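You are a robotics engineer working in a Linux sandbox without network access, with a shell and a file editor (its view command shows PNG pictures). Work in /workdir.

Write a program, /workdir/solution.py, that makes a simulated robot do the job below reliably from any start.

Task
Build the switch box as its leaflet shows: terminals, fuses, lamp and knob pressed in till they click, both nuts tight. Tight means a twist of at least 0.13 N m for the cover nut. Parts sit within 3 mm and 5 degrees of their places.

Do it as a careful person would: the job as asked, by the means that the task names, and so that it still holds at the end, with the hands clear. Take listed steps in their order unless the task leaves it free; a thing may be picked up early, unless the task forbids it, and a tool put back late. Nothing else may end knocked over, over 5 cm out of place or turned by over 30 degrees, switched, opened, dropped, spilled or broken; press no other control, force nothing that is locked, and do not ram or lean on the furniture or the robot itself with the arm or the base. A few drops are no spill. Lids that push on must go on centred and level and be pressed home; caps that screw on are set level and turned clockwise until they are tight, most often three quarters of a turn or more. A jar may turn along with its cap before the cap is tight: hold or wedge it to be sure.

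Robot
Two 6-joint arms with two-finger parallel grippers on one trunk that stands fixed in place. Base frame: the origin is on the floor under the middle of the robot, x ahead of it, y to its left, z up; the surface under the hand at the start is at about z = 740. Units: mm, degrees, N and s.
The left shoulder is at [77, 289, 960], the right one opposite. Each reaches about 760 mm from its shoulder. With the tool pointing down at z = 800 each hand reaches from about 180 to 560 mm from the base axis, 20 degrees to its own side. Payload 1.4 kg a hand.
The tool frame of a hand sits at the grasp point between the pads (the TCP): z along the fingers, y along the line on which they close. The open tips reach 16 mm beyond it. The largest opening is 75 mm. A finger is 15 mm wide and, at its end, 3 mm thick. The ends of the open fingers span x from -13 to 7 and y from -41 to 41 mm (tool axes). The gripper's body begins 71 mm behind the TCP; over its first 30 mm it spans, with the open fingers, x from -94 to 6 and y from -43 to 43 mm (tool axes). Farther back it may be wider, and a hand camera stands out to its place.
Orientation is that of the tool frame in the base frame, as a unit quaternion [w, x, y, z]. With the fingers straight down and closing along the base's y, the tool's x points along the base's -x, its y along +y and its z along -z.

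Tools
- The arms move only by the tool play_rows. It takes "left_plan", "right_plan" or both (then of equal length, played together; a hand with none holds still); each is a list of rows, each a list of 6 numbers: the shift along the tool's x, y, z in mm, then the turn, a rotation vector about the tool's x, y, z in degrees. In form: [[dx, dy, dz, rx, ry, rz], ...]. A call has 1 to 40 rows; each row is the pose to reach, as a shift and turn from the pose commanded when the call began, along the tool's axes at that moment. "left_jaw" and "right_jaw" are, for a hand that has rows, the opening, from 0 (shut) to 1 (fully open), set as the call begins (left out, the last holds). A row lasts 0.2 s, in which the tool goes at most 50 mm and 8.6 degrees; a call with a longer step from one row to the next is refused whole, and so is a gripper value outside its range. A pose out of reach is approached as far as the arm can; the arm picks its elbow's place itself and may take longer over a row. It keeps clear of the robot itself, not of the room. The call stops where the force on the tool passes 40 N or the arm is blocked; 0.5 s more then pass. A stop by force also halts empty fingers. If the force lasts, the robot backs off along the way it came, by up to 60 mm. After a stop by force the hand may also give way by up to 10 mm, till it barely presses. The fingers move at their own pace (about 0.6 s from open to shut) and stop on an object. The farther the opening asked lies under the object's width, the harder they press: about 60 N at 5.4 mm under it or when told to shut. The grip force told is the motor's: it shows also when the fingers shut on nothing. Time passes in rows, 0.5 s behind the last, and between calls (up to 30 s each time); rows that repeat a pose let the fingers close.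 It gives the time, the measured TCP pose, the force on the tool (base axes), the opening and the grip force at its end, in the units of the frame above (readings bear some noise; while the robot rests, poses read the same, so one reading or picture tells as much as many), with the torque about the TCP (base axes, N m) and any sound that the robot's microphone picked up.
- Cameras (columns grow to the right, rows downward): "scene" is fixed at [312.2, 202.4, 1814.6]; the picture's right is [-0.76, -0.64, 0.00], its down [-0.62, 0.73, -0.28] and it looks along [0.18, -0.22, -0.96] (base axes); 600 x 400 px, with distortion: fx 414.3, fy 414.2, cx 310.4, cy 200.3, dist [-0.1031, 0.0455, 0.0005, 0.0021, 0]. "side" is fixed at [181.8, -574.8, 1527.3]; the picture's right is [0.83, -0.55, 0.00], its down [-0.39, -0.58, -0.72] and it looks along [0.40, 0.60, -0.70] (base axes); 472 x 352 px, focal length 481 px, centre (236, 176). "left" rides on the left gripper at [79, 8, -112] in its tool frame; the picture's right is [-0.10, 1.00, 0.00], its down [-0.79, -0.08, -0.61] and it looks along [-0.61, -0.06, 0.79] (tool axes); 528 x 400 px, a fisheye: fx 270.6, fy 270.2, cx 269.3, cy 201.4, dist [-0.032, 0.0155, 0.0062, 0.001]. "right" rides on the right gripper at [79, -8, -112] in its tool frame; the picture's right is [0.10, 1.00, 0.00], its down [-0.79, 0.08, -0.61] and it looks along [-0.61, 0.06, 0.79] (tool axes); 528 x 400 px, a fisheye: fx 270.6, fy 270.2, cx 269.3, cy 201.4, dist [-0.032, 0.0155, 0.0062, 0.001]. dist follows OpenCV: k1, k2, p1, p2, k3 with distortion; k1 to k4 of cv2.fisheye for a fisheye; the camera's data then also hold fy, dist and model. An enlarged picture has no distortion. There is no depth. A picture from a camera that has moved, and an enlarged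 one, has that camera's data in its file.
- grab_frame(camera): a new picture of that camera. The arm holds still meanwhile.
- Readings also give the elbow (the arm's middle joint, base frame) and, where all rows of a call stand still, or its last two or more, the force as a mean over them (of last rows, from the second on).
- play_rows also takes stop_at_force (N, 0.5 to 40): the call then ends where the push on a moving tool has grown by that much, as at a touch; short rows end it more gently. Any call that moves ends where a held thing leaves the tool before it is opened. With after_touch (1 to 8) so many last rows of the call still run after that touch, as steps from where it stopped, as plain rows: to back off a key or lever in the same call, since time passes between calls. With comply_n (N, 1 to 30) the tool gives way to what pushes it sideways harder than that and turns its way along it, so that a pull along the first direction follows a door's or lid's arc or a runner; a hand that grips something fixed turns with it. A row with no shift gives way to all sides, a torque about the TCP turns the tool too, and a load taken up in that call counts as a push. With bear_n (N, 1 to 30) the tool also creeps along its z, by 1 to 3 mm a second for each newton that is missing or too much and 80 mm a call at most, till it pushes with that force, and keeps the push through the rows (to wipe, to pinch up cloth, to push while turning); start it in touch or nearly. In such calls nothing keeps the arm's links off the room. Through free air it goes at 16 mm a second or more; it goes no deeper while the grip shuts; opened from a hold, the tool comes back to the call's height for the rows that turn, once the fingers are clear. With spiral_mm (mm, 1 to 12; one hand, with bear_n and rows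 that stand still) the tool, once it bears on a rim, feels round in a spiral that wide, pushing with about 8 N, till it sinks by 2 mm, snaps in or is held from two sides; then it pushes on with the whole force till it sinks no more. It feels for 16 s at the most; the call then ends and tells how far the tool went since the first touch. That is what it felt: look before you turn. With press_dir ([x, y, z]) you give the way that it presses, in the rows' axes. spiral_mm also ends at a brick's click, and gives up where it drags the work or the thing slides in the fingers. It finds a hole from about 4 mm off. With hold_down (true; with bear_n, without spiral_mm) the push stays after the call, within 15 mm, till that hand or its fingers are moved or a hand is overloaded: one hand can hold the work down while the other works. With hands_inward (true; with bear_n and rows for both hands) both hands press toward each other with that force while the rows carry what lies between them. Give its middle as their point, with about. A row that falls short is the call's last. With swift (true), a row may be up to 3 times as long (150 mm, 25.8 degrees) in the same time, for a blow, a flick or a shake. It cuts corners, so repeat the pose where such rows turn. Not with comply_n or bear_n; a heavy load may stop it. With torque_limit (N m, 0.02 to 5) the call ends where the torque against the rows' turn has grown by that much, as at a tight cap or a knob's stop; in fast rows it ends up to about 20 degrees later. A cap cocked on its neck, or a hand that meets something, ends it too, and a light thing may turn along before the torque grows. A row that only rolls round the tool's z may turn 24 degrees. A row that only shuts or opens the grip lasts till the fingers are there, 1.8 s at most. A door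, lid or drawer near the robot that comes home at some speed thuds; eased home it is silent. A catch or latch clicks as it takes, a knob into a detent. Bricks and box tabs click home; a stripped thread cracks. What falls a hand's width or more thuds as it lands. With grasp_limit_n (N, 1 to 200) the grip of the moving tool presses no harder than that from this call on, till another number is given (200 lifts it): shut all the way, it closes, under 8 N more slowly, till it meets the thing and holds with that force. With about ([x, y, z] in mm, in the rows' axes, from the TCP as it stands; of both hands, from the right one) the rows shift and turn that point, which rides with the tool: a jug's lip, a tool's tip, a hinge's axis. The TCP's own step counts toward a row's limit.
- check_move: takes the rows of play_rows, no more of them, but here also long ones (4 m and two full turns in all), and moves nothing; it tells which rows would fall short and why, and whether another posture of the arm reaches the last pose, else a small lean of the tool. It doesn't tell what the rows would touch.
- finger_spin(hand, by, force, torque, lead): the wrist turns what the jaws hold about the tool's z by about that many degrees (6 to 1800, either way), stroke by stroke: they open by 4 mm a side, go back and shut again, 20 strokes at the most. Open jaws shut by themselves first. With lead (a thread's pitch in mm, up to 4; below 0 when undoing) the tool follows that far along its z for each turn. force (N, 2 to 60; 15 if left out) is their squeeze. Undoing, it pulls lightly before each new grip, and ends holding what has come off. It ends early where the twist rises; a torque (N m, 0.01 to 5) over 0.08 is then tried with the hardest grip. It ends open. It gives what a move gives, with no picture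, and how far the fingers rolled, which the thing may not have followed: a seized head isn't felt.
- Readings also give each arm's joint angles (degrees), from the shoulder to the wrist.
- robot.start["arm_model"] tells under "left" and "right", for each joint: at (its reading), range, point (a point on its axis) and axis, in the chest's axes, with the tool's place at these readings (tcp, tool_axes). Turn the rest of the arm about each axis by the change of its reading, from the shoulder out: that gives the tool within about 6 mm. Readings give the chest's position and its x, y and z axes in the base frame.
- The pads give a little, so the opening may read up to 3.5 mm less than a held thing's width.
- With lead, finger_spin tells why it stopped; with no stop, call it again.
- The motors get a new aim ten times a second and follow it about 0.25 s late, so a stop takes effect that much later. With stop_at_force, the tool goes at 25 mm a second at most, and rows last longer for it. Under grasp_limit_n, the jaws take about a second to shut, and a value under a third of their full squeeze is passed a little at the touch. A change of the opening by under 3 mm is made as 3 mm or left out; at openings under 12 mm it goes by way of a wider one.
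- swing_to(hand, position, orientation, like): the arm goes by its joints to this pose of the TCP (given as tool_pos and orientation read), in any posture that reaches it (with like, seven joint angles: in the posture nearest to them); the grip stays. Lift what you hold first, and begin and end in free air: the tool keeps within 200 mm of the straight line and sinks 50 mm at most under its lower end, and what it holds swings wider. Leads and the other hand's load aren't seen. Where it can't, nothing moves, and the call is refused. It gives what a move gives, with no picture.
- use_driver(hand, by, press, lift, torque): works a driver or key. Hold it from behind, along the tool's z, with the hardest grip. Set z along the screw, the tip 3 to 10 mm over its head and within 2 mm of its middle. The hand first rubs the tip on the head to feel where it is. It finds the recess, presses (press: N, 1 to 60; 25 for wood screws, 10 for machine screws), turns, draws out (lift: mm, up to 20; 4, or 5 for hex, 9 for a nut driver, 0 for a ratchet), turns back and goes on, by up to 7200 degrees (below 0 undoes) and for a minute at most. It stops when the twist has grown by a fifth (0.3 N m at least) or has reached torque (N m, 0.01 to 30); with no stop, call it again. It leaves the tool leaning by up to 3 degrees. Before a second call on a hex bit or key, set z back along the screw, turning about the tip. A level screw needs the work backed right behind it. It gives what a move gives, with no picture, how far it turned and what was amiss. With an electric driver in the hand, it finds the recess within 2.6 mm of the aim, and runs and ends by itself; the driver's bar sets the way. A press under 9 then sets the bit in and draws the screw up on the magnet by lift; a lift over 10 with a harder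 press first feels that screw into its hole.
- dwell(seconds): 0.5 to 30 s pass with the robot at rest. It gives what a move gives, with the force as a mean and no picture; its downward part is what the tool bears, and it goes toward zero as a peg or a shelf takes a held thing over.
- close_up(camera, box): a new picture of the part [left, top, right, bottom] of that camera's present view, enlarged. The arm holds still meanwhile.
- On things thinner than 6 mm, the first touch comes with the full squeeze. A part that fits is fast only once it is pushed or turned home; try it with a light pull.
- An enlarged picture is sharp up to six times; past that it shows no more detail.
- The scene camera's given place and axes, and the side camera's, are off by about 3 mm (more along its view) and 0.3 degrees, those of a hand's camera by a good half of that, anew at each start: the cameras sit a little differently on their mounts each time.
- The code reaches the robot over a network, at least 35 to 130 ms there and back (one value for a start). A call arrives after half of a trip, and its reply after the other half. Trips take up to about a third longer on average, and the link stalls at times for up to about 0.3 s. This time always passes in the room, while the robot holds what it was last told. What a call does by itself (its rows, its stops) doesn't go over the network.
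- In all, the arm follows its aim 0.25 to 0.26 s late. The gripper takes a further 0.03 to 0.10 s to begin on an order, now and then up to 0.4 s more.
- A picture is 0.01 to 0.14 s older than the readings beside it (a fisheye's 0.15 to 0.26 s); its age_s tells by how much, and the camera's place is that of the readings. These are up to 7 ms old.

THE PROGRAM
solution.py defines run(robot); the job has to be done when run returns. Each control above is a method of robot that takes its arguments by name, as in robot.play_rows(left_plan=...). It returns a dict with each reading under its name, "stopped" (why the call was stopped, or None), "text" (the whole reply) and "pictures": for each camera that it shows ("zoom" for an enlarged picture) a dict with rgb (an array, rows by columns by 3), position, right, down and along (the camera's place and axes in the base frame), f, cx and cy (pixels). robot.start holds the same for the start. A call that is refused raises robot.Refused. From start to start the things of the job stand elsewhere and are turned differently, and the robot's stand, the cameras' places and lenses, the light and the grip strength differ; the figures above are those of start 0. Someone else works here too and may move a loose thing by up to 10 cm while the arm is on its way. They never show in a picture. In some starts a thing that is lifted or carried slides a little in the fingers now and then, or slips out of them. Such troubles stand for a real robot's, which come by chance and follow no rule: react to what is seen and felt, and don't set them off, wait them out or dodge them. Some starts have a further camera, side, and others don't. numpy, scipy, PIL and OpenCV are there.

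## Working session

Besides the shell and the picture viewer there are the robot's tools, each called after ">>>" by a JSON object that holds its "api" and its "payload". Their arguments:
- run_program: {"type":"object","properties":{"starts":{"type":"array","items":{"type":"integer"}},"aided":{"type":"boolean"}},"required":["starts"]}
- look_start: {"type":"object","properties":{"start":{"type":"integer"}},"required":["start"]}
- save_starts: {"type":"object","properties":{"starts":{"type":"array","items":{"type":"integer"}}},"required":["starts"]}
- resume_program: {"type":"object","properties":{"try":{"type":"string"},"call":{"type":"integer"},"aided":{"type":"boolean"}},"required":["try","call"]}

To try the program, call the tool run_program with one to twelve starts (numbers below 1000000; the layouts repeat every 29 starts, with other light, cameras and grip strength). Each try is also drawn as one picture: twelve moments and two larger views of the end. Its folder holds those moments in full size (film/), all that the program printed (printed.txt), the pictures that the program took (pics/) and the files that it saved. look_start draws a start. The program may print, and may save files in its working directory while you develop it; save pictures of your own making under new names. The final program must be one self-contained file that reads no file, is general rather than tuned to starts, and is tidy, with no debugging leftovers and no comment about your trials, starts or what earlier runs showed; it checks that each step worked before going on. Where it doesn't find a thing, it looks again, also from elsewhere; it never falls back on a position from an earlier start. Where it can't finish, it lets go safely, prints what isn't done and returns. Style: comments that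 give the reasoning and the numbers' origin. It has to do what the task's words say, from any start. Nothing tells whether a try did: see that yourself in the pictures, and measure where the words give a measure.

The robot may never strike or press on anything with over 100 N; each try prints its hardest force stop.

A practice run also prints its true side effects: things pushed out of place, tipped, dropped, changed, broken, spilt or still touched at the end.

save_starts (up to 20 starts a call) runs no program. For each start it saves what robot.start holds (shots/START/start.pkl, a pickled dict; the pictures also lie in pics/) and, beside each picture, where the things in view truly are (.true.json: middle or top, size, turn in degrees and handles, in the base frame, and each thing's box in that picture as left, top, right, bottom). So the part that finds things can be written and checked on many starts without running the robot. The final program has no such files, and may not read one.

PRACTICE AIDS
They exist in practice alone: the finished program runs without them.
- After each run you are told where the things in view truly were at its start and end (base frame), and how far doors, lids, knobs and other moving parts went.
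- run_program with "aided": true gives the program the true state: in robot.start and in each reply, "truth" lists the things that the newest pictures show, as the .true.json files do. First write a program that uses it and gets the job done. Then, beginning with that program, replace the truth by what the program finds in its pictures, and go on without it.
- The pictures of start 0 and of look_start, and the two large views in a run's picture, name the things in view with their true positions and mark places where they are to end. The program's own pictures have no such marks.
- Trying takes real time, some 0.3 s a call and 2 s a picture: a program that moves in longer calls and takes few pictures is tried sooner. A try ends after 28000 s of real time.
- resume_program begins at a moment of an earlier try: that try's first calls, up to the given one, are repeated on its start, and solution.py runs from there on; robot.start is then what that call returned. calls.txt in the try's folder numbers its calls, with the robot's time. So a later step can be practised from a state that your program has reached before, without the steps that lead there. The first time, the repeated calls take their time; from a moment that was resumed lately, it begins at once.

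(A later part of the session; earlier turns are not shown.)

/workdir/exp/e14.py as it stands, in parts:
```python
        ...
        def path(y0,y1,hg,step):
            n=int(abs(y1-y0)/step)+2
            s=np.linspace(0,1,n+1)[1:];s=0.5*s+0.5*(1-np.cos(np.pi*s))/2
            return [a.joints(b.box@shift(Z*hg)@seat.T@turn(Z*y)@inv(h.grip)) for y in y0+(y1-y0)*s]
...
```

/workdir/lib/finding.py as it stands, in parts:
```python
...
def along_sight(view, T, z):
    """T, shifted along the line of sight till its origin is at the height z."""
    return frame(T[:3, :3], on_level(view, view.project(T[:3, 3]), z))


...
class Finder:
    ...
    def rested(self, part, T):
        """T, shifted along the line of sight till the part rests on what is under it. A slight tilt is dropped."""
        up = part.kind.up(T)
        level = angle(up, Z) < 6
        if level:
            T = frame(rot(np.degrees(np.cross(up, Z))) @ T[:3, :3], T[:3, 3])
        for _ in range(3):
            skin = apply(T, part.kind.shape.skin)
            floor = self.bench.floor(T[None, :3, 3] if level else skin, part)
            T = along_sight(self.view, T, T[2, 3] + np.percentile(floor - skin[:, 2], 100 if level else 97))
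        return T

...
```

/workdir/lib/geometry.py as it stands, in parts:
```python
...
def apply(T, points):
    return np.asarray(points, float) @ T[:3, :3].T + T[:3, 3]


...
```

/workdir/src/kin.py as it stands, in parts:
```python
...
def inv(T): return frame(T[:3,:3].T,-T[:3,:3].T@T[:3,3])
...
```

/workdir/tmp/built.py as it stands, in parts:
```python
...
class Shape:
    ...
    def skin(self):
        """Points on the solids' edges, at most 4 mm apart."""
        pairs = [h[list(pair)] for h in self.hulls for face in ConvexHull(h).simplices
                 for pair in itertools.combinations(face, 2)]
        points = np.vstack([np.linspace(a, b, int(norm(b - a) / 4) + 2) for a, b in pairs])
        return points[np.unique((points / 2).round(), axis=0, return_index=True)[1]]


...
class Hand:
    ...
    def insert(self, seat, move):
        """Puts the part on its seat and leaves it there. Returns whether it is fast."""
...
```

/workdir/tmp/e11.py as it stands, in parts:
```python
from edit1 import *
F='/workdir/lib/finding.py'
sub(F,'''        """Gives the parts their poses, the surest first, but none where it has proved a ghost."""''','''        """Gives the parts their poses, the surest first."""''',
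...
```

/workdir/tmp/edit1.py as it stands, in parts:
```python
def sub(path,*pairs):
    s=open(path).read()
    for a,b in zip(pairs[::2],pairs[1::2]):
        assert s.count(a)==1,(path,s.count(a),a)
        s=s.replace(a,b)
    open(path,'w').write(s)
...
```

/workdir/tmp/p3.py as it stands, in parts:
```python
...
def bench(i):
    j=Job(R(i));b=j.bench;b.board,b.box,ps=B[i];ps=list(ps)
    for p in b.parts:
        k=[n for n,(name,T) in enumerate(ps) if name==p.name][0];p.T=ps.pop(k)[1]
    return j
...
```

```bash
cd /workdir && cat tmp/edit1.py | head -30; cat tmp/sm.sh; cat tmp/tr.sh; cat lib/tracing.py; cp -r lib lib_ctx11
```

```text
def sub(path,*pairs):
    s=open(path).read()
    for a,b in zip(pairs[::2],pairs[1::2]):
        assert s.count(a)==1,(path,s.count(a),a)
        s=s.replace(a,b)
    open(path,'w').write(s)
def cut(path,start,end,new):
    s=open(path).read();assert s.count(start)==1,(start,s.count(start));a=s.index(start);b=s.index(end,a) if end else len(s)
    open(path,'w').write(s[:a]+new+s[b:])
for r in /workdir/runs/$1*; do echo "== $r"; grep -e PLAN -e TROUBLE -e INSPECT -e tighten -e landed -e "SURVEY missing \['" $r/trace.txt | sed 's/stopped in row \([0-9]*\).*measured one/row \1/; s/  */ /g; s/\[ /[/g; s/\(landed [^]]*\] [^]]*\]\).*/\1/; s/^\[\([0-9]*\) [0-9]*s\]/\1/' | cut -c1-${2:-170}; done
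awk -F'[][ ]' -v a=$2 -v b=$3 '$2>=a && $2<=b' $(ls -d /workdir/runs/$1* | head -1)/trace.txt | grep -v -e ' cand ' -e '] found ' -e '  lead' | sed 's/; the commanded pose.*//; s/  */ /g; s/\[ /[/g' | cut -c1-${4:-210}
"""Development only: lines with trace(...) are stripped from the final program."""
import numpy as np,os,time,pickle
np.set_printoptions(precision=2,suppress=True,linewidth=250)
S=dict(n=0,on=False,robot=None,t0=time.time(),pics=True)
def fmt(a):
    if isinstance(a,(float,np.floating)): return f'{a:.2f}'
    return str(a)
def trace(*a,view=None,items=()):
    if not S['on']: return
    tag=''
    if view is not None and S['pics']:
        from devtools import draw,Image
        S['n']+=1;tag=f" #{S['n']}";os.makedirs('dbg',exist_ok=True)
        Image.fromarray(draw(view,items,1.5,1.4)).save(f"dbg/{S['n']:03d}.jpg",quality=88)
        import things
        names={id(getattr(things,k)):k for k in('BOX','FIXTURES')};names.update({id(k.shape):k.name for k in vars(things).values() if type(k).__name__=='Kind'})
        def nm(sh): return names.get(id(sh),'gripper')
        with open(f"dbg/{S['n']:03d}.pkl",'wb') as f: pickle.dump(dict(what=a[0],call=S['robot'].calls if S['robot'] else 0,rgb=view.rgb,f=view.f,centre=view.centre,T=view.T,items=[(nm(i[0]),i[1]) for i in items],screens=[(nm(sh),T,g,sh.high[1] if nm(sh)!='gripper' else 2*(abs(sh.hulls[0][0,1])-.4)) for sh,T,g in view.screens]),f)
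    r=S['robot']
    with open('trace.txt','a') as f: print(f"[{r.calls if r else ''} {time.time()-S['t0']:.0f}s]",*map(fmt,a),tag,file=f)
class Counting:
    def __init__(s,robot): s.r=robot;s.start=robot.start;s.Refused=robot.Refused;s.calls=0;s.time=0;s.truth=robot.start.get('truth');S['robot']=s;S['on']=True
    def __getattr__(s,n):
        f=getattr(s.r,n)
        def g(**k):
            r=f(**k);s.calls+=1;s.last=r
            if r.get('truth'): s.truth=r['truth']
            s.time=r.get('time_s',getattr(s,'time',0))
            return r
        return g

def checkpoint(obj,tag=''):
    """Saves the program's state, so that resume_program can go on from this call."""
    r=S['robot']
    if not S['on'] or r is None: return
    os.makedirs('ckpt',exist_ok=True)
    class P(pickle.Pickler):
        def persistent_id(s,o):
            if o is r: return 'robot'
            if o is r.Refused: return 'refused'
            if type(o).__name__=='Kind': return 'kind:'+o.name
            if isinstance(o,dict) and 'pictures' in o and 'text' in o: return 'reply'
    with open(f'ckpt/{r.calls:04d}.pkl','wb') as f: P(f).dump((obj,S['n']))
    trace('CKPT',r.calls,tag,'t=',getattr(r,'time',0))
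def restore(robot,name,call):
    import things
    r=Counting(robot);r.calls=call
    class U(pickle.Unpickler):
        def persistent_load(s,i):
            if i=='robot': return r
            if i=='refused': return robot.Refused
            if i=='reply': return robot.start
            return getattr(things,i[5:].upper())
    obj,S['n']=U(open(f'/workdir/runs/{name}/ckpt/{call:04d}.pkl','rb')).load()
    return obj
```

```bash
cd /workdir && python3 - <<'E'
import sys;sys.path.insert(0,'tmp')
from edit1 import *
sub('lib/finding.py',
"""            floor = self.bench.floor(T[None, :3, 3] if level else skin, part)
            T = along_sight(self.view, T, T[2, 3] + np.percentile(floor - skin[:, 2], 100 if level else 97))
""",
"""            # A level part rests on what is under its middle, which is in doubt by some mm.
            floor = self.bench.floor(T[:3, 3] + 4 * np.array([X, -X, Y, -Y]), part).max() if level else self.bench.floor(skin, part)
            T = along_sight(self.view, T, T[2, 3] + np.percentile(floor - skin[:, 2], 100 if level else 97))
""")
E
cat tmp/f3.py | head -40; time python3 tmp/f3.py 2>&1 | tail -40
```

```text
import sys;sys.path.insert(0,'/workdir/tmp')
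from bundle import *
from finding import *
import tracing,os
want=[int(a) for a in sys.argv[1:] if a.isdigit()];ims=[]
if os.path.exists('trace.txt'): os.remove('trace.txt')
tracing.S['on']=True
crops=[]
def crop(f,c,p,n):
    c=f.project(c);k=3;S=270
    v=View(dict(rgb=cv2.warpAffine(f.rgb,np.array([[k,0,S/2-k*c[0]],[0,k,S/2-k*c[1]]]),(S,S),flags=cv2.INTER_CUBIC),f=f.f*k,cx=(f.centre[0]-c[0])*k+S/2+.5,cy=(f.centre[1]-c[1])*k+S/2+.5),f.T)
    crops.extend([cv2.putText(draw(v,[],1,1.2),str(n),(3,18),0,.6,(255,255,255),1),draw(v,[(p.kind.shape,p.T)] if p.T is not None else [],1,1.2)])
for n,(c,f),th in scenes():
    if want and n not in want: continue
    t0=time.time();tb=truth_bench(th);trace('SCENE',n)
    bc=locate(c,BOX,shift((520,20,752)),160);board=locate(f,GROUND,bc.T,20,8);dz=752-board.T[2,3];f.T=shift(Z*dz)@f.T;board.T=shift(Z*dz)@board.T;box=locate(f,BOX,board.T,10)
    parts=[Part(p.name,p.kind,p.tone) for p in tb.parts];b=Bench(parts,board.T,box.T)
    cov=locate(f,COVER.shape,b.at(*COVER_REST,15),20);b.cover.T=cov.T;t1=time.time()
    Finder(f,b,[p for p in parts if p.T is None]).find();miss=[p for p in parts if p.T is None]
    off=tb.box@inv(board.T);bad=[]
    for p in parts:
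        if p.T is None:
            for t in th:
                if t['name']==p.name: crop(f,apply(inv(off),t['centre']),p,n)
        if p.T is None or p.kind is COVER: continue
        T=off@p.T;t=min([t for t in th if t['name']==p.name],key=lambda t:norm(t['centre']-T[:3,3]))
        d=T[:3,3]-t['centre'];dt=angle(T[:3,2],Z)-t['tilt']
        if norm(d)>3.5 or abs(dt)>7: bad.append(f"{p.name[:9]} d={d.round(0)} tilt {angle(T[:3,2],Z):.0f}/{t['tilt']}");crop(f,apply(inv(off),t['centre']),p,n)
    if bad or miss: print(n,f'{t1-t0:.1f}+{time.time()-t1:.1f}s',f'{dz:.1f} {bc.found:.2f} {box.found:.2f} {board.found:.2f} {cov.found:.2f}',untwist(inv(board.T)@box.T)[[0,1,5]].round(1),'MISSING '+str([p.name for p in miss]) if miss else '',bad,flush=True)
    f.screens=[]
    if want: ims.append(draw(f,[(p.kind.shape,p.T) for p in parts if p.T is not None]+[(BOX,b.box),(FIXTURES,b.board),(GROUND,b.board)]))
if ims: sheet(ims,1)
if crops: sheet(crops[:36],6,'/workdir/tmp/c.png')
1 0.9+5.5s -4.4 0.74 0.80 0.80 0.97 [ 0.5  0.3 -0.1]  ['fuse carr d=[-2.  5. 10.] tilt 0/0']
3 0.9+6.9s 6.8 0.74 0.84 0.69 0.95 [-0.4 -0.8 -0.2]  ['fuse carr d=[-1.  3. 10.] tilt 0/0']
4 0.9+5.6s 5.3 0.78 0.79 0.66 0.94 [ 0.3 -0.6 -0. ]  ['fuse carr d=[-3.  1. 10.] tilt 0/0']
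5 1.0+8.0s 10.3 0.72 0.73 0.88 0.97 [0.1 0.5 0. ]  ['fuse carr d=[ 2.  0. 10.] tilt 0/0']
8 0.9+5.3s 1.5 0.81 0.81 0.78 0.97 [ 0.7 -0.6 -0. ]  ['fuse carr d=[-2.  2. 10.] tilt 0/0']
12 1.0+6.6s 1.1 0.76 0.80 0.85 0.97 [ 0.2  0.5 -0.1]  ['fuse carr d=[-4.  3. 10.] tilt 0/0', 'fuse carr d=[-4.  3. 10.] tilt 0/0']
14 0.9+6.2s 4.0 0.80 0.83 0.74 0.97 [ 0.5  0.4 -0.2]  ['fuse carr d=[-3.  3. 10.] tilt 0/0']
15 0.9+5.7s 4.1 0.77 0.79 0.75 0.97 [-0.1  0.5 -0.1]  ['fuse carr d=[-3.  3. 10.] tilt 0/0']
16 0.9+6.2s 1.0 0.74 0.77 0.74 0.97 [ 0.5  0.4 -0.1]  ['fuse carr d=[-2.  4. 10.] tilt 0/0']
22 0.8+4.7s 10.4 0.69 0.77 0.73 0.98 [ 0.2  0.1 -0.1]  ['fuse carr d=[-3.  2. 10.] tilt 0/0']
23 0.8+6.0s 2.5 0.79 0.82 0.85 0.96 [-0.1 -0.1 -0. ]  ['fuse carr d=[-4.  3. 10.] tilt 0/0']
33 0.8+5.8s 5.5 0.81 0.82 0.88 0.95 [ 0.  -0.7 -0. ]  ['fuse carr d=[-4.  3. 10.] tilt 0/0']
34 0.9+5.6s 2.6 0.73 0.77 0.88 0.96 [-0.1 -0.3  0. ]  ['fuse carr d=[ 2.  1. 10.] tilt 0/0']
35 0.8+5.5s -1.6 0.73 0.74 0.78 0.98 [ 0.2  0.4 -0. ]  ['fuse carr d=[-2.  5. 10.] tilt 0/0']
real	3m39.281s
user	3m31.019s
sys	0m4.624s
```

```bash
cd /workdir && python3 - <<'E'
import sys;sys.path.insert(0,'tmp')
from edit1 import *
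sub('lib/finding.py',
"""            # A level part rests on what is under its middle, which is in doubt by some mm.
            floor = self.bench.floor(T[:3, 3] + 4 * np.array([X, -X, Y, -Y]), part).max() if level else self.bench.floor(skin, part)
""",
"""            floor = self.bench.floor(T[None, :3, 3] if level else skin, part)
            # A level part whose middle is this near the board can't be beside it.
            if level and (np.abs(apply(inv(self.bench.board), T[:3, 3])[:2]) < BOARD_HALF + 4).all():
                floor = np.maximum(floor, self.bench.board[2, 3])
""")
E
time python3 tmp/f3.py 2>&1 | tail -40; cp exp/dev.py solution.py
```

```text
real	3m38.084s
user	3m33.071s
sys	0m4.300s
```

>>> {"api": "run_program", "payload": {"starts": [67,45,53,55,50,30,62]}}

```text
start 67: the program ran to its end; ended at 1225 s after 916 calls; force stops 1, the hardest at 40 N; side effects: none; picture: runs/037_start67/film.png
truly, at the start (base frame, mm): cable grommet middle [415.0, 149.0, 765.0], turned -90.0 degrees; cable grommet middle [406.0, -5.0, 765.0], turned -62.0 degrees; cover panel middle [606.0, 195.0, 776.0], turned -90.0 degrees; grey terminal middle [615.0, -375.0, 747.0], turned 91.0 degrees; blue terminal middle [370.0, -255.0, 759.0], turned -180.0 degrees; green terminal middle [434.0, -237.0, 759.0], turned -60.0 degrees; fuse carrier middle [330.0, -172.0, 749.0], turned 23.0 degrees; cover nut middle [474.0, 294.0, 759.0], turned -53.0 degrees; fuse carrier middle [551.0, -233.0, 761.0], turned -80.0 degrees; cover nut middle [371.0, -180.0, 759.0], turned 99.0 degrees; pilot lamp middle [556.0, -325.0, 768.0], turned 90.0 degrees; fluted knob middle [617.0, -223.0, 760.0], turned 87.0 degrees; switch box middle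 [521.0, -30.0, 781.0], turned -90.0 degrees; assembly board middle [521.0, -30.0, 752.0], turned -90.0 degrees
truly, at the end (base frame, mm): cable grommet middle [415.0, 149.0, 765.0], turned -90.0 degrees; cable grommet middle [406.0, -5.0, 765.0], turned -62.0 degrees; cover panel middle [606.0, 195.0, 776.0], turned -90.0 degrees; grey terminal middle [615.0, -375.0, 747.0], turned 91.0 degrees; blue terminal middle [370.0, -255.0, 759.0], turned -180.0 degrees; green terminal middle [537.0, -13.0, 772.0], turned -89.0 degrees; fuse carrier middle [330.0, -172.0, 749.0], turned 23.0 degrees; cover nut middle [474.0, 294.0, 759.0], turned -53.0 degrees; fuse carrier middle [551.0, -234.0, 761.0], turned -79.0 degrees; cover nut middle [371.0, -180.0, 759.0], turned 99.0 degrees; pilot lamp middle [556.0, -325.0, 768.0], turned 90.0 degrees; fluted knob middle [617.0, -223.0, 760.0], turned 87.0 degrees; folded work shirt middle [490.0, 496.0, 769.0], turned -89.0 degrees; ear defenders middle [100.0, -900.0, 1001.0], turned 170.0 degrees; folded work shirt middle [507.0, 501.0, 749.0], turned -91.0 degrees; safety goggles middle [-100.0, -800.0, 997.0], turned -170.0 degrees
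Not done: green terminal, blue terminal, grey terminal, fuse carrier, fuse carrier, cable grommet, cable grommet, cover panel, cover nut, cover nut, fluted knob, pilot lamp

start 45: the program ran to its end; ended at 1558 s after 739 calls; force stops 0; side effects: none; picture: runs/037_start45/film.png
truly, at the start (base frame, mm): cable grommet middle [390.0, 130.0, 765.0], turned -11.0 degrees; cable grommet middle [345.0, 182.0, 758.0], turned 82.0 degrees; cover panel middle [606.0, 345.0, 776.0], turned -90.0 degrees; grey terminal middle [649.0, -218.0, 756.0], turned -90.0 degrees; blue terminal middle [346.0, -66.0, 754.0], turned -180.0 degrees; green terminal middle [407.0, -31.0, 759.0], turned -147.0 degrees; fuse carrier middle [607.0, -43.0, 761.0], turned 59.0 degrees; cover nut middle [420.0, 389.0, 759.0], turned 87.0 degrees; fuse carrier middle [556.0, -115.0, 768.0], turned -90.0 degrees; cover nut middle [491.0, -115.0, 759.0], turned 90.0 degrees; pilot lamp middle [556.0, -175.0, 768.0], turned 90.0 degrees; fluted knob middle [492.0, -31.0, 760.0], turned 173.0 degrees; ear defenders middle [100.0, -750.0, 1001.0], turned 170.0 degrees; folded work shirt middle [489.0, 646.0, 769.0], turned -89.0 degrees; folded work shirt middle [506.0, 651.0, 749.0], turned -91.0 degrees; top tool cabinet drawer middle [-100.0, -617.0, 872.0], slid to 0.0 (shut 0.0, open 375.0)
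truly, at the end (base frame, mm): cable grommet middle [490.0, 210.0, 781.0], turned 91.0 degrees; cable grommet middle [492.0, 31.0, 781.0], turned 91.0 degrees; cover panel middle [521.0, 122.0, 806.0], turned -89.0 degrees; grey terminal middle [536.0, 172.0, 771.0], turned 91.0 degrees; blue terminal middle [537.0, 155.0, 771.0], turned -88.0 degrees; green terminal middle [537.0, 138.0, 771.0], turned 90.0 degrees; fuse carrier middle [537.0, 106.0, 774.0], turned -89.0 degrees; cover nut middle [520.0, 197.0, 803.0], turned 154.0 degrees; fuse carrier middle [537.0, 76.0, 774.0], turned -89.0 degrees; cover nut middle [522.0, 45.0, 803.0], turned 114.0 degrees; pilot lamp middle [486.0, 81.0, 796.0], turned 46.0 degrees; fluted knob middle [484.0, 161.0, 804.0], turned 100.0 degrees; ear defenders middle [100.0, -750.0, 1001.0], turned 170.0 degrees; safety goggles middle [-100.0, -650.0, 997.0], turned -170.0 degrees; top tool cabinet drawer middle [-100.0, -617.0, 872.0], slid to 0.0 (shut 0.0, open 375.0); second tool cabinet drawer middle [-100.0, -617.0, 779.0], slid to 0.0 (shut 0.0, open 375.0)
truly, parts that move: top tool cabinet drawer slides from 0 (shut) to 375 (open) mm: 0 at the start, 0 to 0 on the way, 0 at the end; second tool cabinet drawer slides from 0 (shut) to 375 (open) mm: 0 at the start, 0 to 0 on the way, 0 at the end
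blue terminal: the blue terminal is not where it was
grey terminal: the grey terminal had to be shoved into the open
cable grommet: the fingers meet something at the cable grommet
cable grommet: the fingers meet something at the cable grommet
cable grommet: the cable grommet had to be shoved into the open
The switch box is built.

start 53: the program ran to its end; ended at 1371 s after 744 calls; force stops 1, the hardest at 40 N; side effects: none; picture: runs/037_start53/film.png
truly, at the start (base frame, mm): cable grommet middle [397.0, 162.0, 765.0], turned -127.0 degrees; cable grommet middle [371.0, -40.0, 765.0], turned 118.0 degrees; cover panel middle [606.0, 195.0, 776.0], turned -90.0 degrees; grey terminal middle [622.0, -301.0, 759.0], turned 133.0 degrees; blue terminal middle [331.0, -180.0, 747.0], turned 136.0 degrees; green terminal middle [511.0, -192.0, 759.0], turned 99.0 degrees; fuse carrier middle [622.0, -220.0, 761.0], turned 70.0 degrees; cover nut middle [438.0, 292.0, 759.0], turned 176.0 degrees; fuse carrier middle [443.0, -226.0, 761.0], turned 91.0 degrees; cover nut middle [322.0, -260.0, 747.0], turned 72.0 degrees; pilot lamp middle [556.0, -325.0, 768.0], turned 90.0 degrees; fluted knob middle [451.0, -177.0, 760.0], turned -180.0 degrees; switch box middle [521.0, -30.0, 781.0], turned -90.0 degrees; assembly board middle [521.0, -30.0, 752.0], turned -90.0 degrees
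truly, at the end (base frame, mm): cable grommet middle [493.0, 59.0, 781.0], turned -91.0 degrees; cable grommet middle [490.0, -120.0, 781.0], turned 89.0 degrees; cover panel middle [521.0, -30.0, 806.0], turned -91.0 degrees; grey terminal middle [538.0, 19.0, 771.0], turned 89.0 degrees; blue terminal middle [538.0, 2.0, 771.0], turned 88.0 degrees; green terminal middle [538.0, -15.0, 771.0], turned -91.0 degrees; fuse carrier middle [536.0, -47.0, 774.0], turned -91.0 degrees; cover nut middle [523.0, 45.0, 803.0], turned 61.0 degrees; fuse carrier middle [536.0, -77.0, 774.0], turned -91.0 degrees; cover nut middle [520.0, -107.0, 803.0], turned -127.0 degrees; pilot lamp middle [484.0, -69.0, 796.0], turned 118.0 degrees; fluted knob middle [486.0, 10.0, 804.0], turned -1.0 degrees; folded work shirt middle [490.0, 496.0, 769.0], turned -89.0 degrees; ear defenders middle [100.0, -900.0, 1001.0], turned 170.0 degrees; folded work shirt middle [507.0, 501.0, 749.0], turned -91.0 degrees; safety goggles middle [-100.0, -800.0, 997.0], turned -170.0 degrees
cable grommet: the cable grommet is not where it was
cover nut: stopped in row 2 (left hand): the force on the tool passed its limit at 40 N (the readings are from after the stop); the commanded pose is now the measured one
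cover nut: stopped in row 14 (left hand): the held thing left the tool; the commanded pose is now the measured one
cover nut: stopped in row 3 (right hand): the torque grew by the amount asked; the commanded pose is now the measured one
The switch box is built.

start 55: the program ran to its end; ended at 1346 s after 698 calls; force stops 1, the hardest at 40 N; side effects: none; picture: runs/037_start55/film.png
truly, at the start (base frame, mm): cable grommet middle [408.0, 33.0, 765.0], turned -151.0 degrees; cable grommet middle [408.0, 327.0, 765.0], turned -94.0 degrees; cover panel middle [606.0, 345.0, 776.0], turned -90.0 degrees; grey terminal middle [650.0, -88.0, 759.0], turned 62.0 degrees; blue terminal middle [421.0, -120.0, 766.0], turned -90.0 degrees; green terminal middle [436.0, -62.0, 759.0], turned -21.0 degrees; fuse carrier middle [333.0, -92.0, 754.0], turned -173.0 degrees; cover nut middle [487.0, 437.0, 759.0], turned -170.0 degrees; fuse carrier middle [537.0, -86.0, 761.0], turned 97.0 degrees; cover nut middle [592.0, -62.0, 759.0], turned 174.0 degrees; pilot lamp middle [556.0, -175.0, 768.0], turned 90.0 degrees; fluted knob middle [322.0, -24.0, 748.0], turned -104.0 degrees; switch box middle [521.0, 120.0, 781.0], turned -90.0 degrees; assembly board middle [521.0, 120.0, 752.0], turned -90.0 degrees
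truly, at the end (base frame, mm): cable grommet middle [498.0, 28.0, 781.0], turned -88.0 degrees; cable grommet middle [491.0, 208.0, 781.0], turned -88.0 degrees; cover panel middle [525.0, 119.0, 806.0], turned -88.0 degrees; grey terminal middle [539.0, 169.0, 771.0], turned 93.0 degrees; blue terminal middle [539.0, 152.0, 771.0], turned -88.0 degrees; green terminal middle [540.0, 135.0, 771.0], turned -88.0 degrees; fuse carrier middle [542.0, 73.0, 775.0], turned 92.0 degrees; cover nut middle [522.0, 195.0, 803.0], turned 45.0 degrees; fuse carrier middle [541.0, 103.0, 774.0], turned -88.0 degrees; cover nut middle [528.0, 43.0, 803.0], turned -158.0 degrees; pilot lamp middle [491.0, 78.0, 796.0], turned 16.0 degrees; fluted knob middle [487.0, 157.0, 804.0], turned -102.0 degrees; ear defenders middle [100.0, -750.0, 1001.0], turned 170.0 degrees; safety goggles middle [-100.0, -650.0, 997.0], turned -170.0 degrees; top tool cabinet drawer middle [-100.0, -617.0, 872.0], slid to 0.0 (shut 0.0, open 375.0); second tool cabinet drawer middle [-100.0, -617.0, 779.0], slid to 0.0 (shut 0.0, open 375.0)
truly, parts that move: top tool cabinet drawer slides from 0 (shut) to 375 (open) mm: 0 at the start, 0 to 0 on the way, 0 at the end; second tool cabinet drawer slides from 0 (shut) to 375 (open) mm: 0 at the start, 0 to 0 on the way, 0 at the end
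fuse carrier: the fuse carrier does not sit in the fingers as it should
cover nut: stopped in row 2 (left hand): the force on the tool passed its limit at 40 N (the readings are from after the stop); the commanded pose is now the measured one
The switch box is built.

start 50: the program ran to its end; ended at 621 s after 381 calls; force stops 0; side effects: none; picture: runs/037_start50/film.png
truly, at the start (base frame, mm): cable grommet middle [665.0, 57.0, 765.0], turned 166.0 degrees; cable grommet middle [393.0, 119.0, 765.0], turned 66.0 degrees; cover panel middle [606.0, 295.0, 776.0], turned -90.0 degrees; grey terminal middle [348.0, -215.0, 755.0], turned -180.0 degrees; blue terminal middle [617.0, -170.0, 759.0], turned 178.0 degrees; green terminal middle [378.0, -109.0, 759.0], turned 73.0 degrees; fuse carrier middle [534.0, -75.0, 761.0], turned -66.0 degrees; cover nut middle [396.0, 373.0, 759.0], turned -57.0 degrees; fuse carrier middle [536.0, -164.0, 768.0], turned 84.0 degrees; cover nut middle [432.0, -103.0, 759.0], turned 155.0 degrees; pilot lamp middle [556.0, -225.0, 768.0], turned 90.0 degrees; fluted knob middle [480.0, -110.0, 760.0], turned -133.0 degrees; switch box middle [521.0, 70.0, 781.0], turned -90.0 degrees; assembly board middle [521.0, 70.0, 752.0], turned -90.0 degrees
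truly, at the end (base frame, mm): cable grommet middle [665.0, 57.0, 765.0], turned 166.0 degrees; cable grommet middle [392.0, 120.0, 765.0], turned 65.0 degrees; cover panel middle [606.0, 295.0, 776.0], turned -90.0 degrees; grey terminal middle [348.0, -215.0, 755.0], turned -180.0 degrees; blue terminal middle [393.0, 56.0, 783.0], turned 150.0 degrees; green terminal middle [379.0, 64.0, 783.0], turned 150.0 degrees; fuse carrier middle [534.0, -75.0, 761.0], turned -85.0 degrees; cover nut middle [396.0, 373.0, 759.0], turned -57.0 degrees; fuse carrier middle [536.0, -164.0, 768.0], turned 84.0 degrees; cover nut middle [432.0, -103.0, 759.0], turned 155.0 degrees; pilot lamp middle [556.0, -225.0, 768.0], turned 90.0 degrees; fluted knob middle [480.0, -110.0, 760.0], turned -133.0 degrees; ear defenders middle [100.0, -800.0, 1001.0], turned 170.0 degrees; safety goggles middle [-100.0, -700.0, 997.0], turned -170.0 degrees; top tool cabinet drawer middle [-100.0, -667.0, 872.0], slid to 0.0 (shut 0.0, open 375.0); folded work shirt middle [490.0, 596.0, 769.0], turned -89.0 degrees
truly, parts that move: top tool cabinet drawer slides from 0 (shut) to 375 (open) mm: 0 at the start, 0 to 0 on the way, 0 at the end
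blue terminal: the left hand does not find the box
blue terminal: the box is not to be seen
blue terminal: the box is not to be seen
blue terminal: the box is not to be seen
blue terminal: the box is not to be seen
blue terminal: the box is not to be seen
blue terminal: the box is not to be seen
blue terminal: the box is not to be seen
blue terminal: the box is not to be seen
blue terminal: the box is not to be seen
blue terminal: the box is not to be seen
blue terminal: the box is not to be seen
Not done: blue terminal, grey terminal, fuse carrier, fuse carrier, cable grommet, cable grommet, cover panel, cover nut, cover nut, fluted knob, pilot lamp

start 30: the program ran to its end; ended at 1275 s after 633 calls; force stops 1, the hardest at 40 N; side effects: none; picture: runs/037_start30/film.png
truly, at the start (base frame, mm): cable grommet middle [494.0, 218.0, 765.0], turned -111.0 degrees; cable grommet middle [487.0, -108.0, 765.0], turned 166.0 degrees; cover panel middle [606.0, 245.0, 776.0], turned -90.0 degrees; grey terminal middle [640.0, -177.0, 759.0], turned 62.0 degrees; blue terminal middle [546.0, -185.0, 759.0], turned 94.0 degrees; green terminal middle [422.0, -142.0, 759.0], turned -159.0 degrees; fuse carrier middle [585.0, -126.0, 761.0], turned 180.0 degrees; cover nut middle [463.0, 361.0, 750.0], turned 178.0 degrees; fuse carrier middle [556.0, -215.0, 768.0], turned -90.0 degrees; cover nut middle [332.0, -143.0, 747.0], turned 8.0 degrees; pilot lamp middle [556.0, -275.0, 768.0], turned 90.0 degrees; fluted knob middle [434.0, -205.0, 760.0], turned -173.0 degrees; switch box middle [521.0, 20.0, 781.0], turned -90.0 degrees; assembly board middle [521.0, 20.0, 752.0], turned -90.0 degrees; ear defenders middle [100.0, -850.0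, 1001.0], turned 170.0 degrees; top tool cabinet drawer middle [-100.0, -717.0, 872.0], slid to 0.0 (shut 0.0, open 375.0)
truly, at the end (base frame, mm): cable grommet middle [489.0, 112.0, 781.0], turned -90.0 degrees; cable grommet middle [489.0, -69.0, 781.0], turned 90.0 degrees; cover panel middle [519.0, 20.0, 806.0], turned -90.0 degrees; grey terminal middle [535.0, 71.0, 771.0], turned 89.0 degrees; blue terminal middle [535.0, 54.0, 771.0], turned 89.0 degrees; green terminal middle [535.0, 37.0, 771.0], turned 90.0 degrees; fuse carrier middle [535.0, 5.0, 774.0], turned -90.0 degrees; cover nut middle [519.0, 97.0, 803.0], turned 42.0 degrees; fuse carrier middle [535.0, -25.0, 774.0], turned -90.0 degrees; cover nut middle [519.0, -55.0, 803.0], turned 11.0 degrees; pilot lamp middle [482.0, -19.0, 796.0], turned -22.0 degrees; fluted knob middle [483.0, 61.0, 804.0], turned -69.0 degrees; ear defenders middle [100.0, -850.0, 1001.0], turned 170.0 degrees; safety goggles middle [-100.0, -750.0, 997.0], turned -170.0 degrees; folded work shirt middle [489.0, 546.0, 769.0], turned -89.0 degrees; top tool cabinet drawer middle [-100.0, -717.0, 872.0], slid to 0.0 (shut 0.0, open 375.0)
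truly, parts that move: top tool cabinet drawer slides from 0 (shut) to 375 (open) mm: 0 at the start, 0 to 0 on the way, 0 at the end
cover nut: stopped in row 2 (right hand): the force on the tool passed its limit at 40 N (the readings are from after the stop); the commanded pose is now the measured one
The switch box is built.

start 62: the program ran to its end; ended at 1648 s after 865 calls; force stops 0; side effects: none; picture: runs/037_start62/film.png
truly, at the start (base frame, mm): cable grommet middle [433.0, 115.0, 765.0], turned 141.0 degrees; cable grommet middle [484.0, 311.0, 765.0], turned -60.0 degrees; cover panel middle [606.0, 295.0, 776.0], turned -90.0 degrees; grey terminal middle [624.0, -101.0, 759.0], turned -156.0 degrees; blue terminal middle [332.0, -158.0, 747.0], turned 170.0 degrees; green terminal middle [433.0, -144.0, 759.0], turned 75.0 degrees; fuse carrier middle [556.0, -105.0, 768.0], turned -90.0 degrees; cover nut middle [389.0, 342.0, 759.0], turned -80.0 degrees; fuse carrier middle [491.0, -138.0, 761.0], turned 89.0 degrees; cover nut middle [345.0, -87.0, 751.0], turned 86.0 degrees; pilot lamp middle [556.0, -225.0, 768.0], turned 90.0 degrees; fluted knob middle [381.0, -160.0, 760.0], turned -9.0 degrees; switch box middle [521.0, 70.0, 781.0], turned -90.0 degrees; ear defenders middle [100.0, -800.0, 1001.0], turned 170.0 degrees; assembly board middle [521.0, 70.0, 752.0], turned -90.0 degrees; safety goggles middle [-100.0, -700.0, 997.0], turned -170.0 degrees
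truly, at the end (base frame, mm): cable grommet middle [490.0, 163.0, 781.0], turned 92.0 degrees; cable grommet middle [494.0, -17.0, 781.0], turned -88.0 degrees; cover panel middle [521.0, 74.0, 806.0], turned -88.0 degrees; grey terminal middle [536.0, 124.0, 771.0], turned 92.0 degrees; blue terminal middle [537.0, 107.0, 771.0], turned -89.0 degrees; green terminal middle [537.0, 90.0, 772.0], turned -88.0 degrees; fuse carrier middle [539.0, 58.0, 774.0], turned -88.0 degrees; cover nut middle [520.0, 149.0, 803.0], turned -169.0 degrees; fuse carrier middle [539.0, 28.0, 774.0], turned -88.0 degrees; cover nut middle [524.0, -2.0, 803.0], turned -125.0 degrees; pilot lamp middle [486.0, 33.0, 796.0], turned -20.0 degrees; fluted knob middle [485.0, 112.0, 804.0], turned 89.0 degrees; ear defenders middle [100.0, -800.0, 1001.0], turned 170.0 degrees; safety goggles middle [-100.0, -700.0, 997.0], turned -170.0 degrees; top tool cabinet drawer middle [-100.0, -667.0, 872.0], slid to 0.0 (shut 0.0, open 375.0); folded work shirt middle [490.0, 596.0, 769.0], turned -89.0 degrees
truly, parts that move: top tool cabinet drawer slides from 0 (shut) to 375 (open) mm: 0 at the start, 0 to 0 on the way, 0 at the end
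blue terminal: the fingers meet something at the blue terminal
blue terminal: the fingers meet something at the blue terminal
blue terminal: the blue terminal had to be shoved into the open
blue terminal: the fingers meet something at the blue terminal
blue terminal: the fingers meet something at the blue terminal
blue terminal: the blue terminal had to be shoved into the open
cover nut: the fingers miss the nut
The switch box is built.
```

```bash
cd /workdir; ls runs | tail -8; bash tmp/sm.sh 037_start67 200 | head -90
```

```text
036_start46
037_start30
037_start45
037_start50
037_start53
037_start55
037_start62
037_start67
== /workdir/runs/037_start67
45 PLAN green terminal 2.66 ['r w40 d1.5 BD35>CD55 (0.7,0.8)'] 
67 landed [0. 0. 0.] [0.93 1.29 -4.08 0.37 0.44 -0.44]
75 INSPECT green terminal [-0.09 -0.21 1.61 -0.07 -0.16 -0.68] 0.78 
90 INSPECT green terminal [-0.14 -0.09 1.65 -0.08 -0.05 0.87] 0.79 
104 INSPECT green terminal [-0.01 -0.28 1.55 -0.03 -0.07 0.3 ] 0.78 
119 INSPECT green terminal [-0.09 -0.11 1.69 -0.07 -0.08 -0.47] 0.76 
133 INSPECT green terminal [0. -0.28 1.54 -0.03 -0.02 -0.51] 0.79 
147 INSPECT green terminal [0.01 -0.11 1.72 -0.07 -0.07 -0.52] 0.77 
162 INSPECT green terminal [-0.23 -0.09 1.55 -0.11 -0.14 -0.69] 0.79 
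177 INSPECT green terminal [-0.19 -0. 1.53 -0.12 -0.05 0.63] 0.80 
191 INSPECT green terminal [0.08 -0.24 1.38 -0.08 0.02 1.44] 0.79 
204 INSPECT green terminal [-0.15 -0.23 1.57 -0.06 -0.01 1.01] 0.79 
218 INSPECT green terminal [-0. -0.14 1.66 -0.1 0.02 1.43] 0.80 
233 INSPECT green terminal [-0.2 -0.23 1.62 -0.08 -0.11 0.09] 0.77 
248 INSPECT green terminal [-0.18 0.01 1.69 -0.03 -0.04 1.16] 0.78 
262 INSPECT green terminal [0.12 -0.05 1.54 -0.13 -0.06 -0.22] 0.77 
278 INSPECT green terminal [0.05 -0.05 1.68 -0.14 -0.01 -0.11] 0.79 
294 INSPECT green terminal [-0.07 -0.15 1.61 -0.06 -0.02 1.46] 0.78 
308 INSPECT green terminal [-0.04 -0.31 1.59 -0.04 -0.05 0.68] 0.79 
324 INSPECT green terminal [-0.13 -0.09 1.65 -0.07 -0.08 0.93] 0.80 
338 INSPECT green terminal [-0.03 -0.29 1.59 -0.06 -0.02 0.75] 0.79 
352 INSPECT green terminal [-0.16 -0.24 1.68 -0.09 0.08 -0.55] 0.81 
366 INSPECT green terminal [0.04 -0.25 1.6 -0.05 0.07 2.26] 0.79 
382 INSPECT green terminal [-0.19 -0.22 1.71 -0.08 -0.1 -0.38] 0.77 
397 INSPECT green terminal [-0.15 -0.08 1.61 -0.05 -0.1 -1.42] 0.80 
411 INSPECT green terminal [-0.1 -0.26 1.54 -0.05 -0.1 1.32] 0.78 
426 INSPECT green terminal [-0.05 -0.18 1.6 -0.13 -0.11 -1.1 ] 0.78 
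440 INSPECT green terminal [0.21 0.1 1.57 -0.24 -0.04 -0.03] 0.79 
456 INSPECT green terminal [-0.01 -0.12 1.7 -0.04 -0.13 -1.4 ] 0.79 
471 INSPECT green terminal [-0.12 -0.09 1.69 -0.06 -0.08 -0.18] 0.78 
486 INSPECT green terminal [-0.08 -0.12 1.62 -0.08 -0.15 -1.19] 0.76 
501 INSPECT green terminal [-0.04 -0.19 1.66 -0.08 -0.06 0.81] 0.80 
515 INSPECT green terminal [0.11 -0.04 1.56 -0.13 -0. 0.48] 0.79 
531 INSPECT green terminal [-0.07 -0.14 1.53 -0.08 -0.1 -0.11] 0.78 
545 INSPECT green terminal [-0. -0.28 1.54 -0.02 -0.01 0.76] 0.79 
560 INSPECT green terminal [0.03 -0.18 1.4 -0.07 0.1 -0.13] 0.80 
575 INSPECT green terminal [-0.02 -0.28 1.58 -0. 0.04 2.36] 0.78 
590 INSPECT green terminal [-0.16 -0.09 1.62 -0.04 -0.1 0.19] 0.79 
604 INSPECT green terminal [0.09 -0.18 1.61 -0.1 0.05 1.49] 0.81 
614 INSPECT green terminal [-0.01 -0.12 1.61 -0.1 -0.05 -0.5 ] 0.78 
628 INSPECT green terminal [-0.02 -0.32 1.52 -0.01 -0.06 0.46] 0.79 
640 INSPECT green terminal [0.06 -0.16 1.7 -0.05 -0.1 -1.86] 0.77 
655 INSPECT green terminal [-0.13 -0.19 1.6 -0.08 -0.03 0.88] 0.79 
669 INSPECT green terminal [0.03 -0.19 1.71 -0.12 0. 0.39] 0.79 
681 INSPECT green terminal [-0.06 -0.19 1.65 -0.06 -0.1 -0.76] 0.77 
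693 INSPECT green terminal [-0.06 -0.1 1.59 -0.08 0. 1.52] 0.79 
704 INSPECT green terminal [-0.1 -0.16 1.53 -0.05 -0.09 -0.37] 0.77 
717 INSPECT green terminal [0.11 -0.03 1.61 -0.21 -0.07 -0.42] 0.80 
733 INSPECT green terminal [-0. -0.14 1.57 -0.07 -0.07 -0.44] 0.77 
749 INSPECT green terminal [-0.11 -0.18 1.62 -0.07 -0.05 0.46] 0.77 
762 INSPECT green terminal [-0.18 -0.19 1.55 -0.07 -0.05 0.66] 0.79 
773 INSPECT green terminal [0.02 -0.2 1.63 -0.11 0.07 1.97] 0.81 
786 INSPECT green terminal [-0.12 -0.22 1.68 -0.1 0.09 0.4 ] 0.79 
801 INSPECT green terminal [0.18 -0.26 1.52 -0.09 0.01 1.43] 0.79 
813 INSPECT green terminal [-0.11 -0.35 1.64 -0.04 0.17 1.37] 0.78 
828 INSPECT green terminal [0.06 -0.15 1.68 -0.1 0.11 2.28] 0.79 
840 INSPECT green terminal [-0.07 -0.16 1.64 -0.07 -0.02 0.51] 0.78 
852 INSPECT green terminal [0.06 -0.15 1.68 -0.08 0.06 2.28] 0.79 
864 INSPECT green terminal [-0.18 -0.3 1.63 -0.05 0.13 -0.37] 0.81 
879 INSPECT green terminal [0. -0.19 1.59 -0.02 0.07 2.51] 0.78 
891 INSPECT green terminal [-0.04 -0.22 1.66 -0.07 -0.01 1.07] 0.78 
902 INSPECT green terminal [0.07 -0.18 1.67 -0.08 0.09 2.14] 0.79 
```

```bash
cd /workdir && bash tmp/sm.sh 037_start50 200 | head -60
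```

```text
== /workdir/runs/037_start50
52 PLAN green terminal 2.49 ['l w40 d1.5 CD45>BD45 (0.2,0.0)@-130,-90,14', 'l w40 d7.0 BD5>BD5 (0.0,0.0)'] 
85 landed [0. 0. 0.] [1.02 -0.41 -4.29 0.79 -0.12 0.77]
93 INSPECT green terminal [-0.1 -0.06 -0.08 0.03 0.01 -0.04] 0.68 
93 PLAN blue terminal 2.71 ['r w40 d1.5 CD45>BD45 (0.2,0.0)@-130,-10,14', 'l w40 d4.0 CD0>CD0 (0.0,0.2)'] 
128 landed [0. 0. 0.] [-0.57 -0.34 -8.08 1.3 0.27 -0.04]
153 TROUBLE blue terminal the left hand does not find the box 
181 TROUBLE blue terminal the box is not to be seen 
201 TROUBLE blue terminal the box is not to be seen 
221 TROUBLE blue terminal the box is not to be seen 
241 TROUBLE blue terminal the box is not to be seen 
261 TROUBLE blue terminal the box is not to be seen 
281 TROUBLE blue terminal the box is not to be seen 
301 TROUBLE blue terminal the box is not to be seen 
321 TROUBLE blue terminal the box is not to be seen 
341 TROUBLE blue terminal the box is not to be seen 
361 TROUBLE blue terminal the box is not to be seen 
381 TROUBLE blue terminal the box is not to be seen 
```

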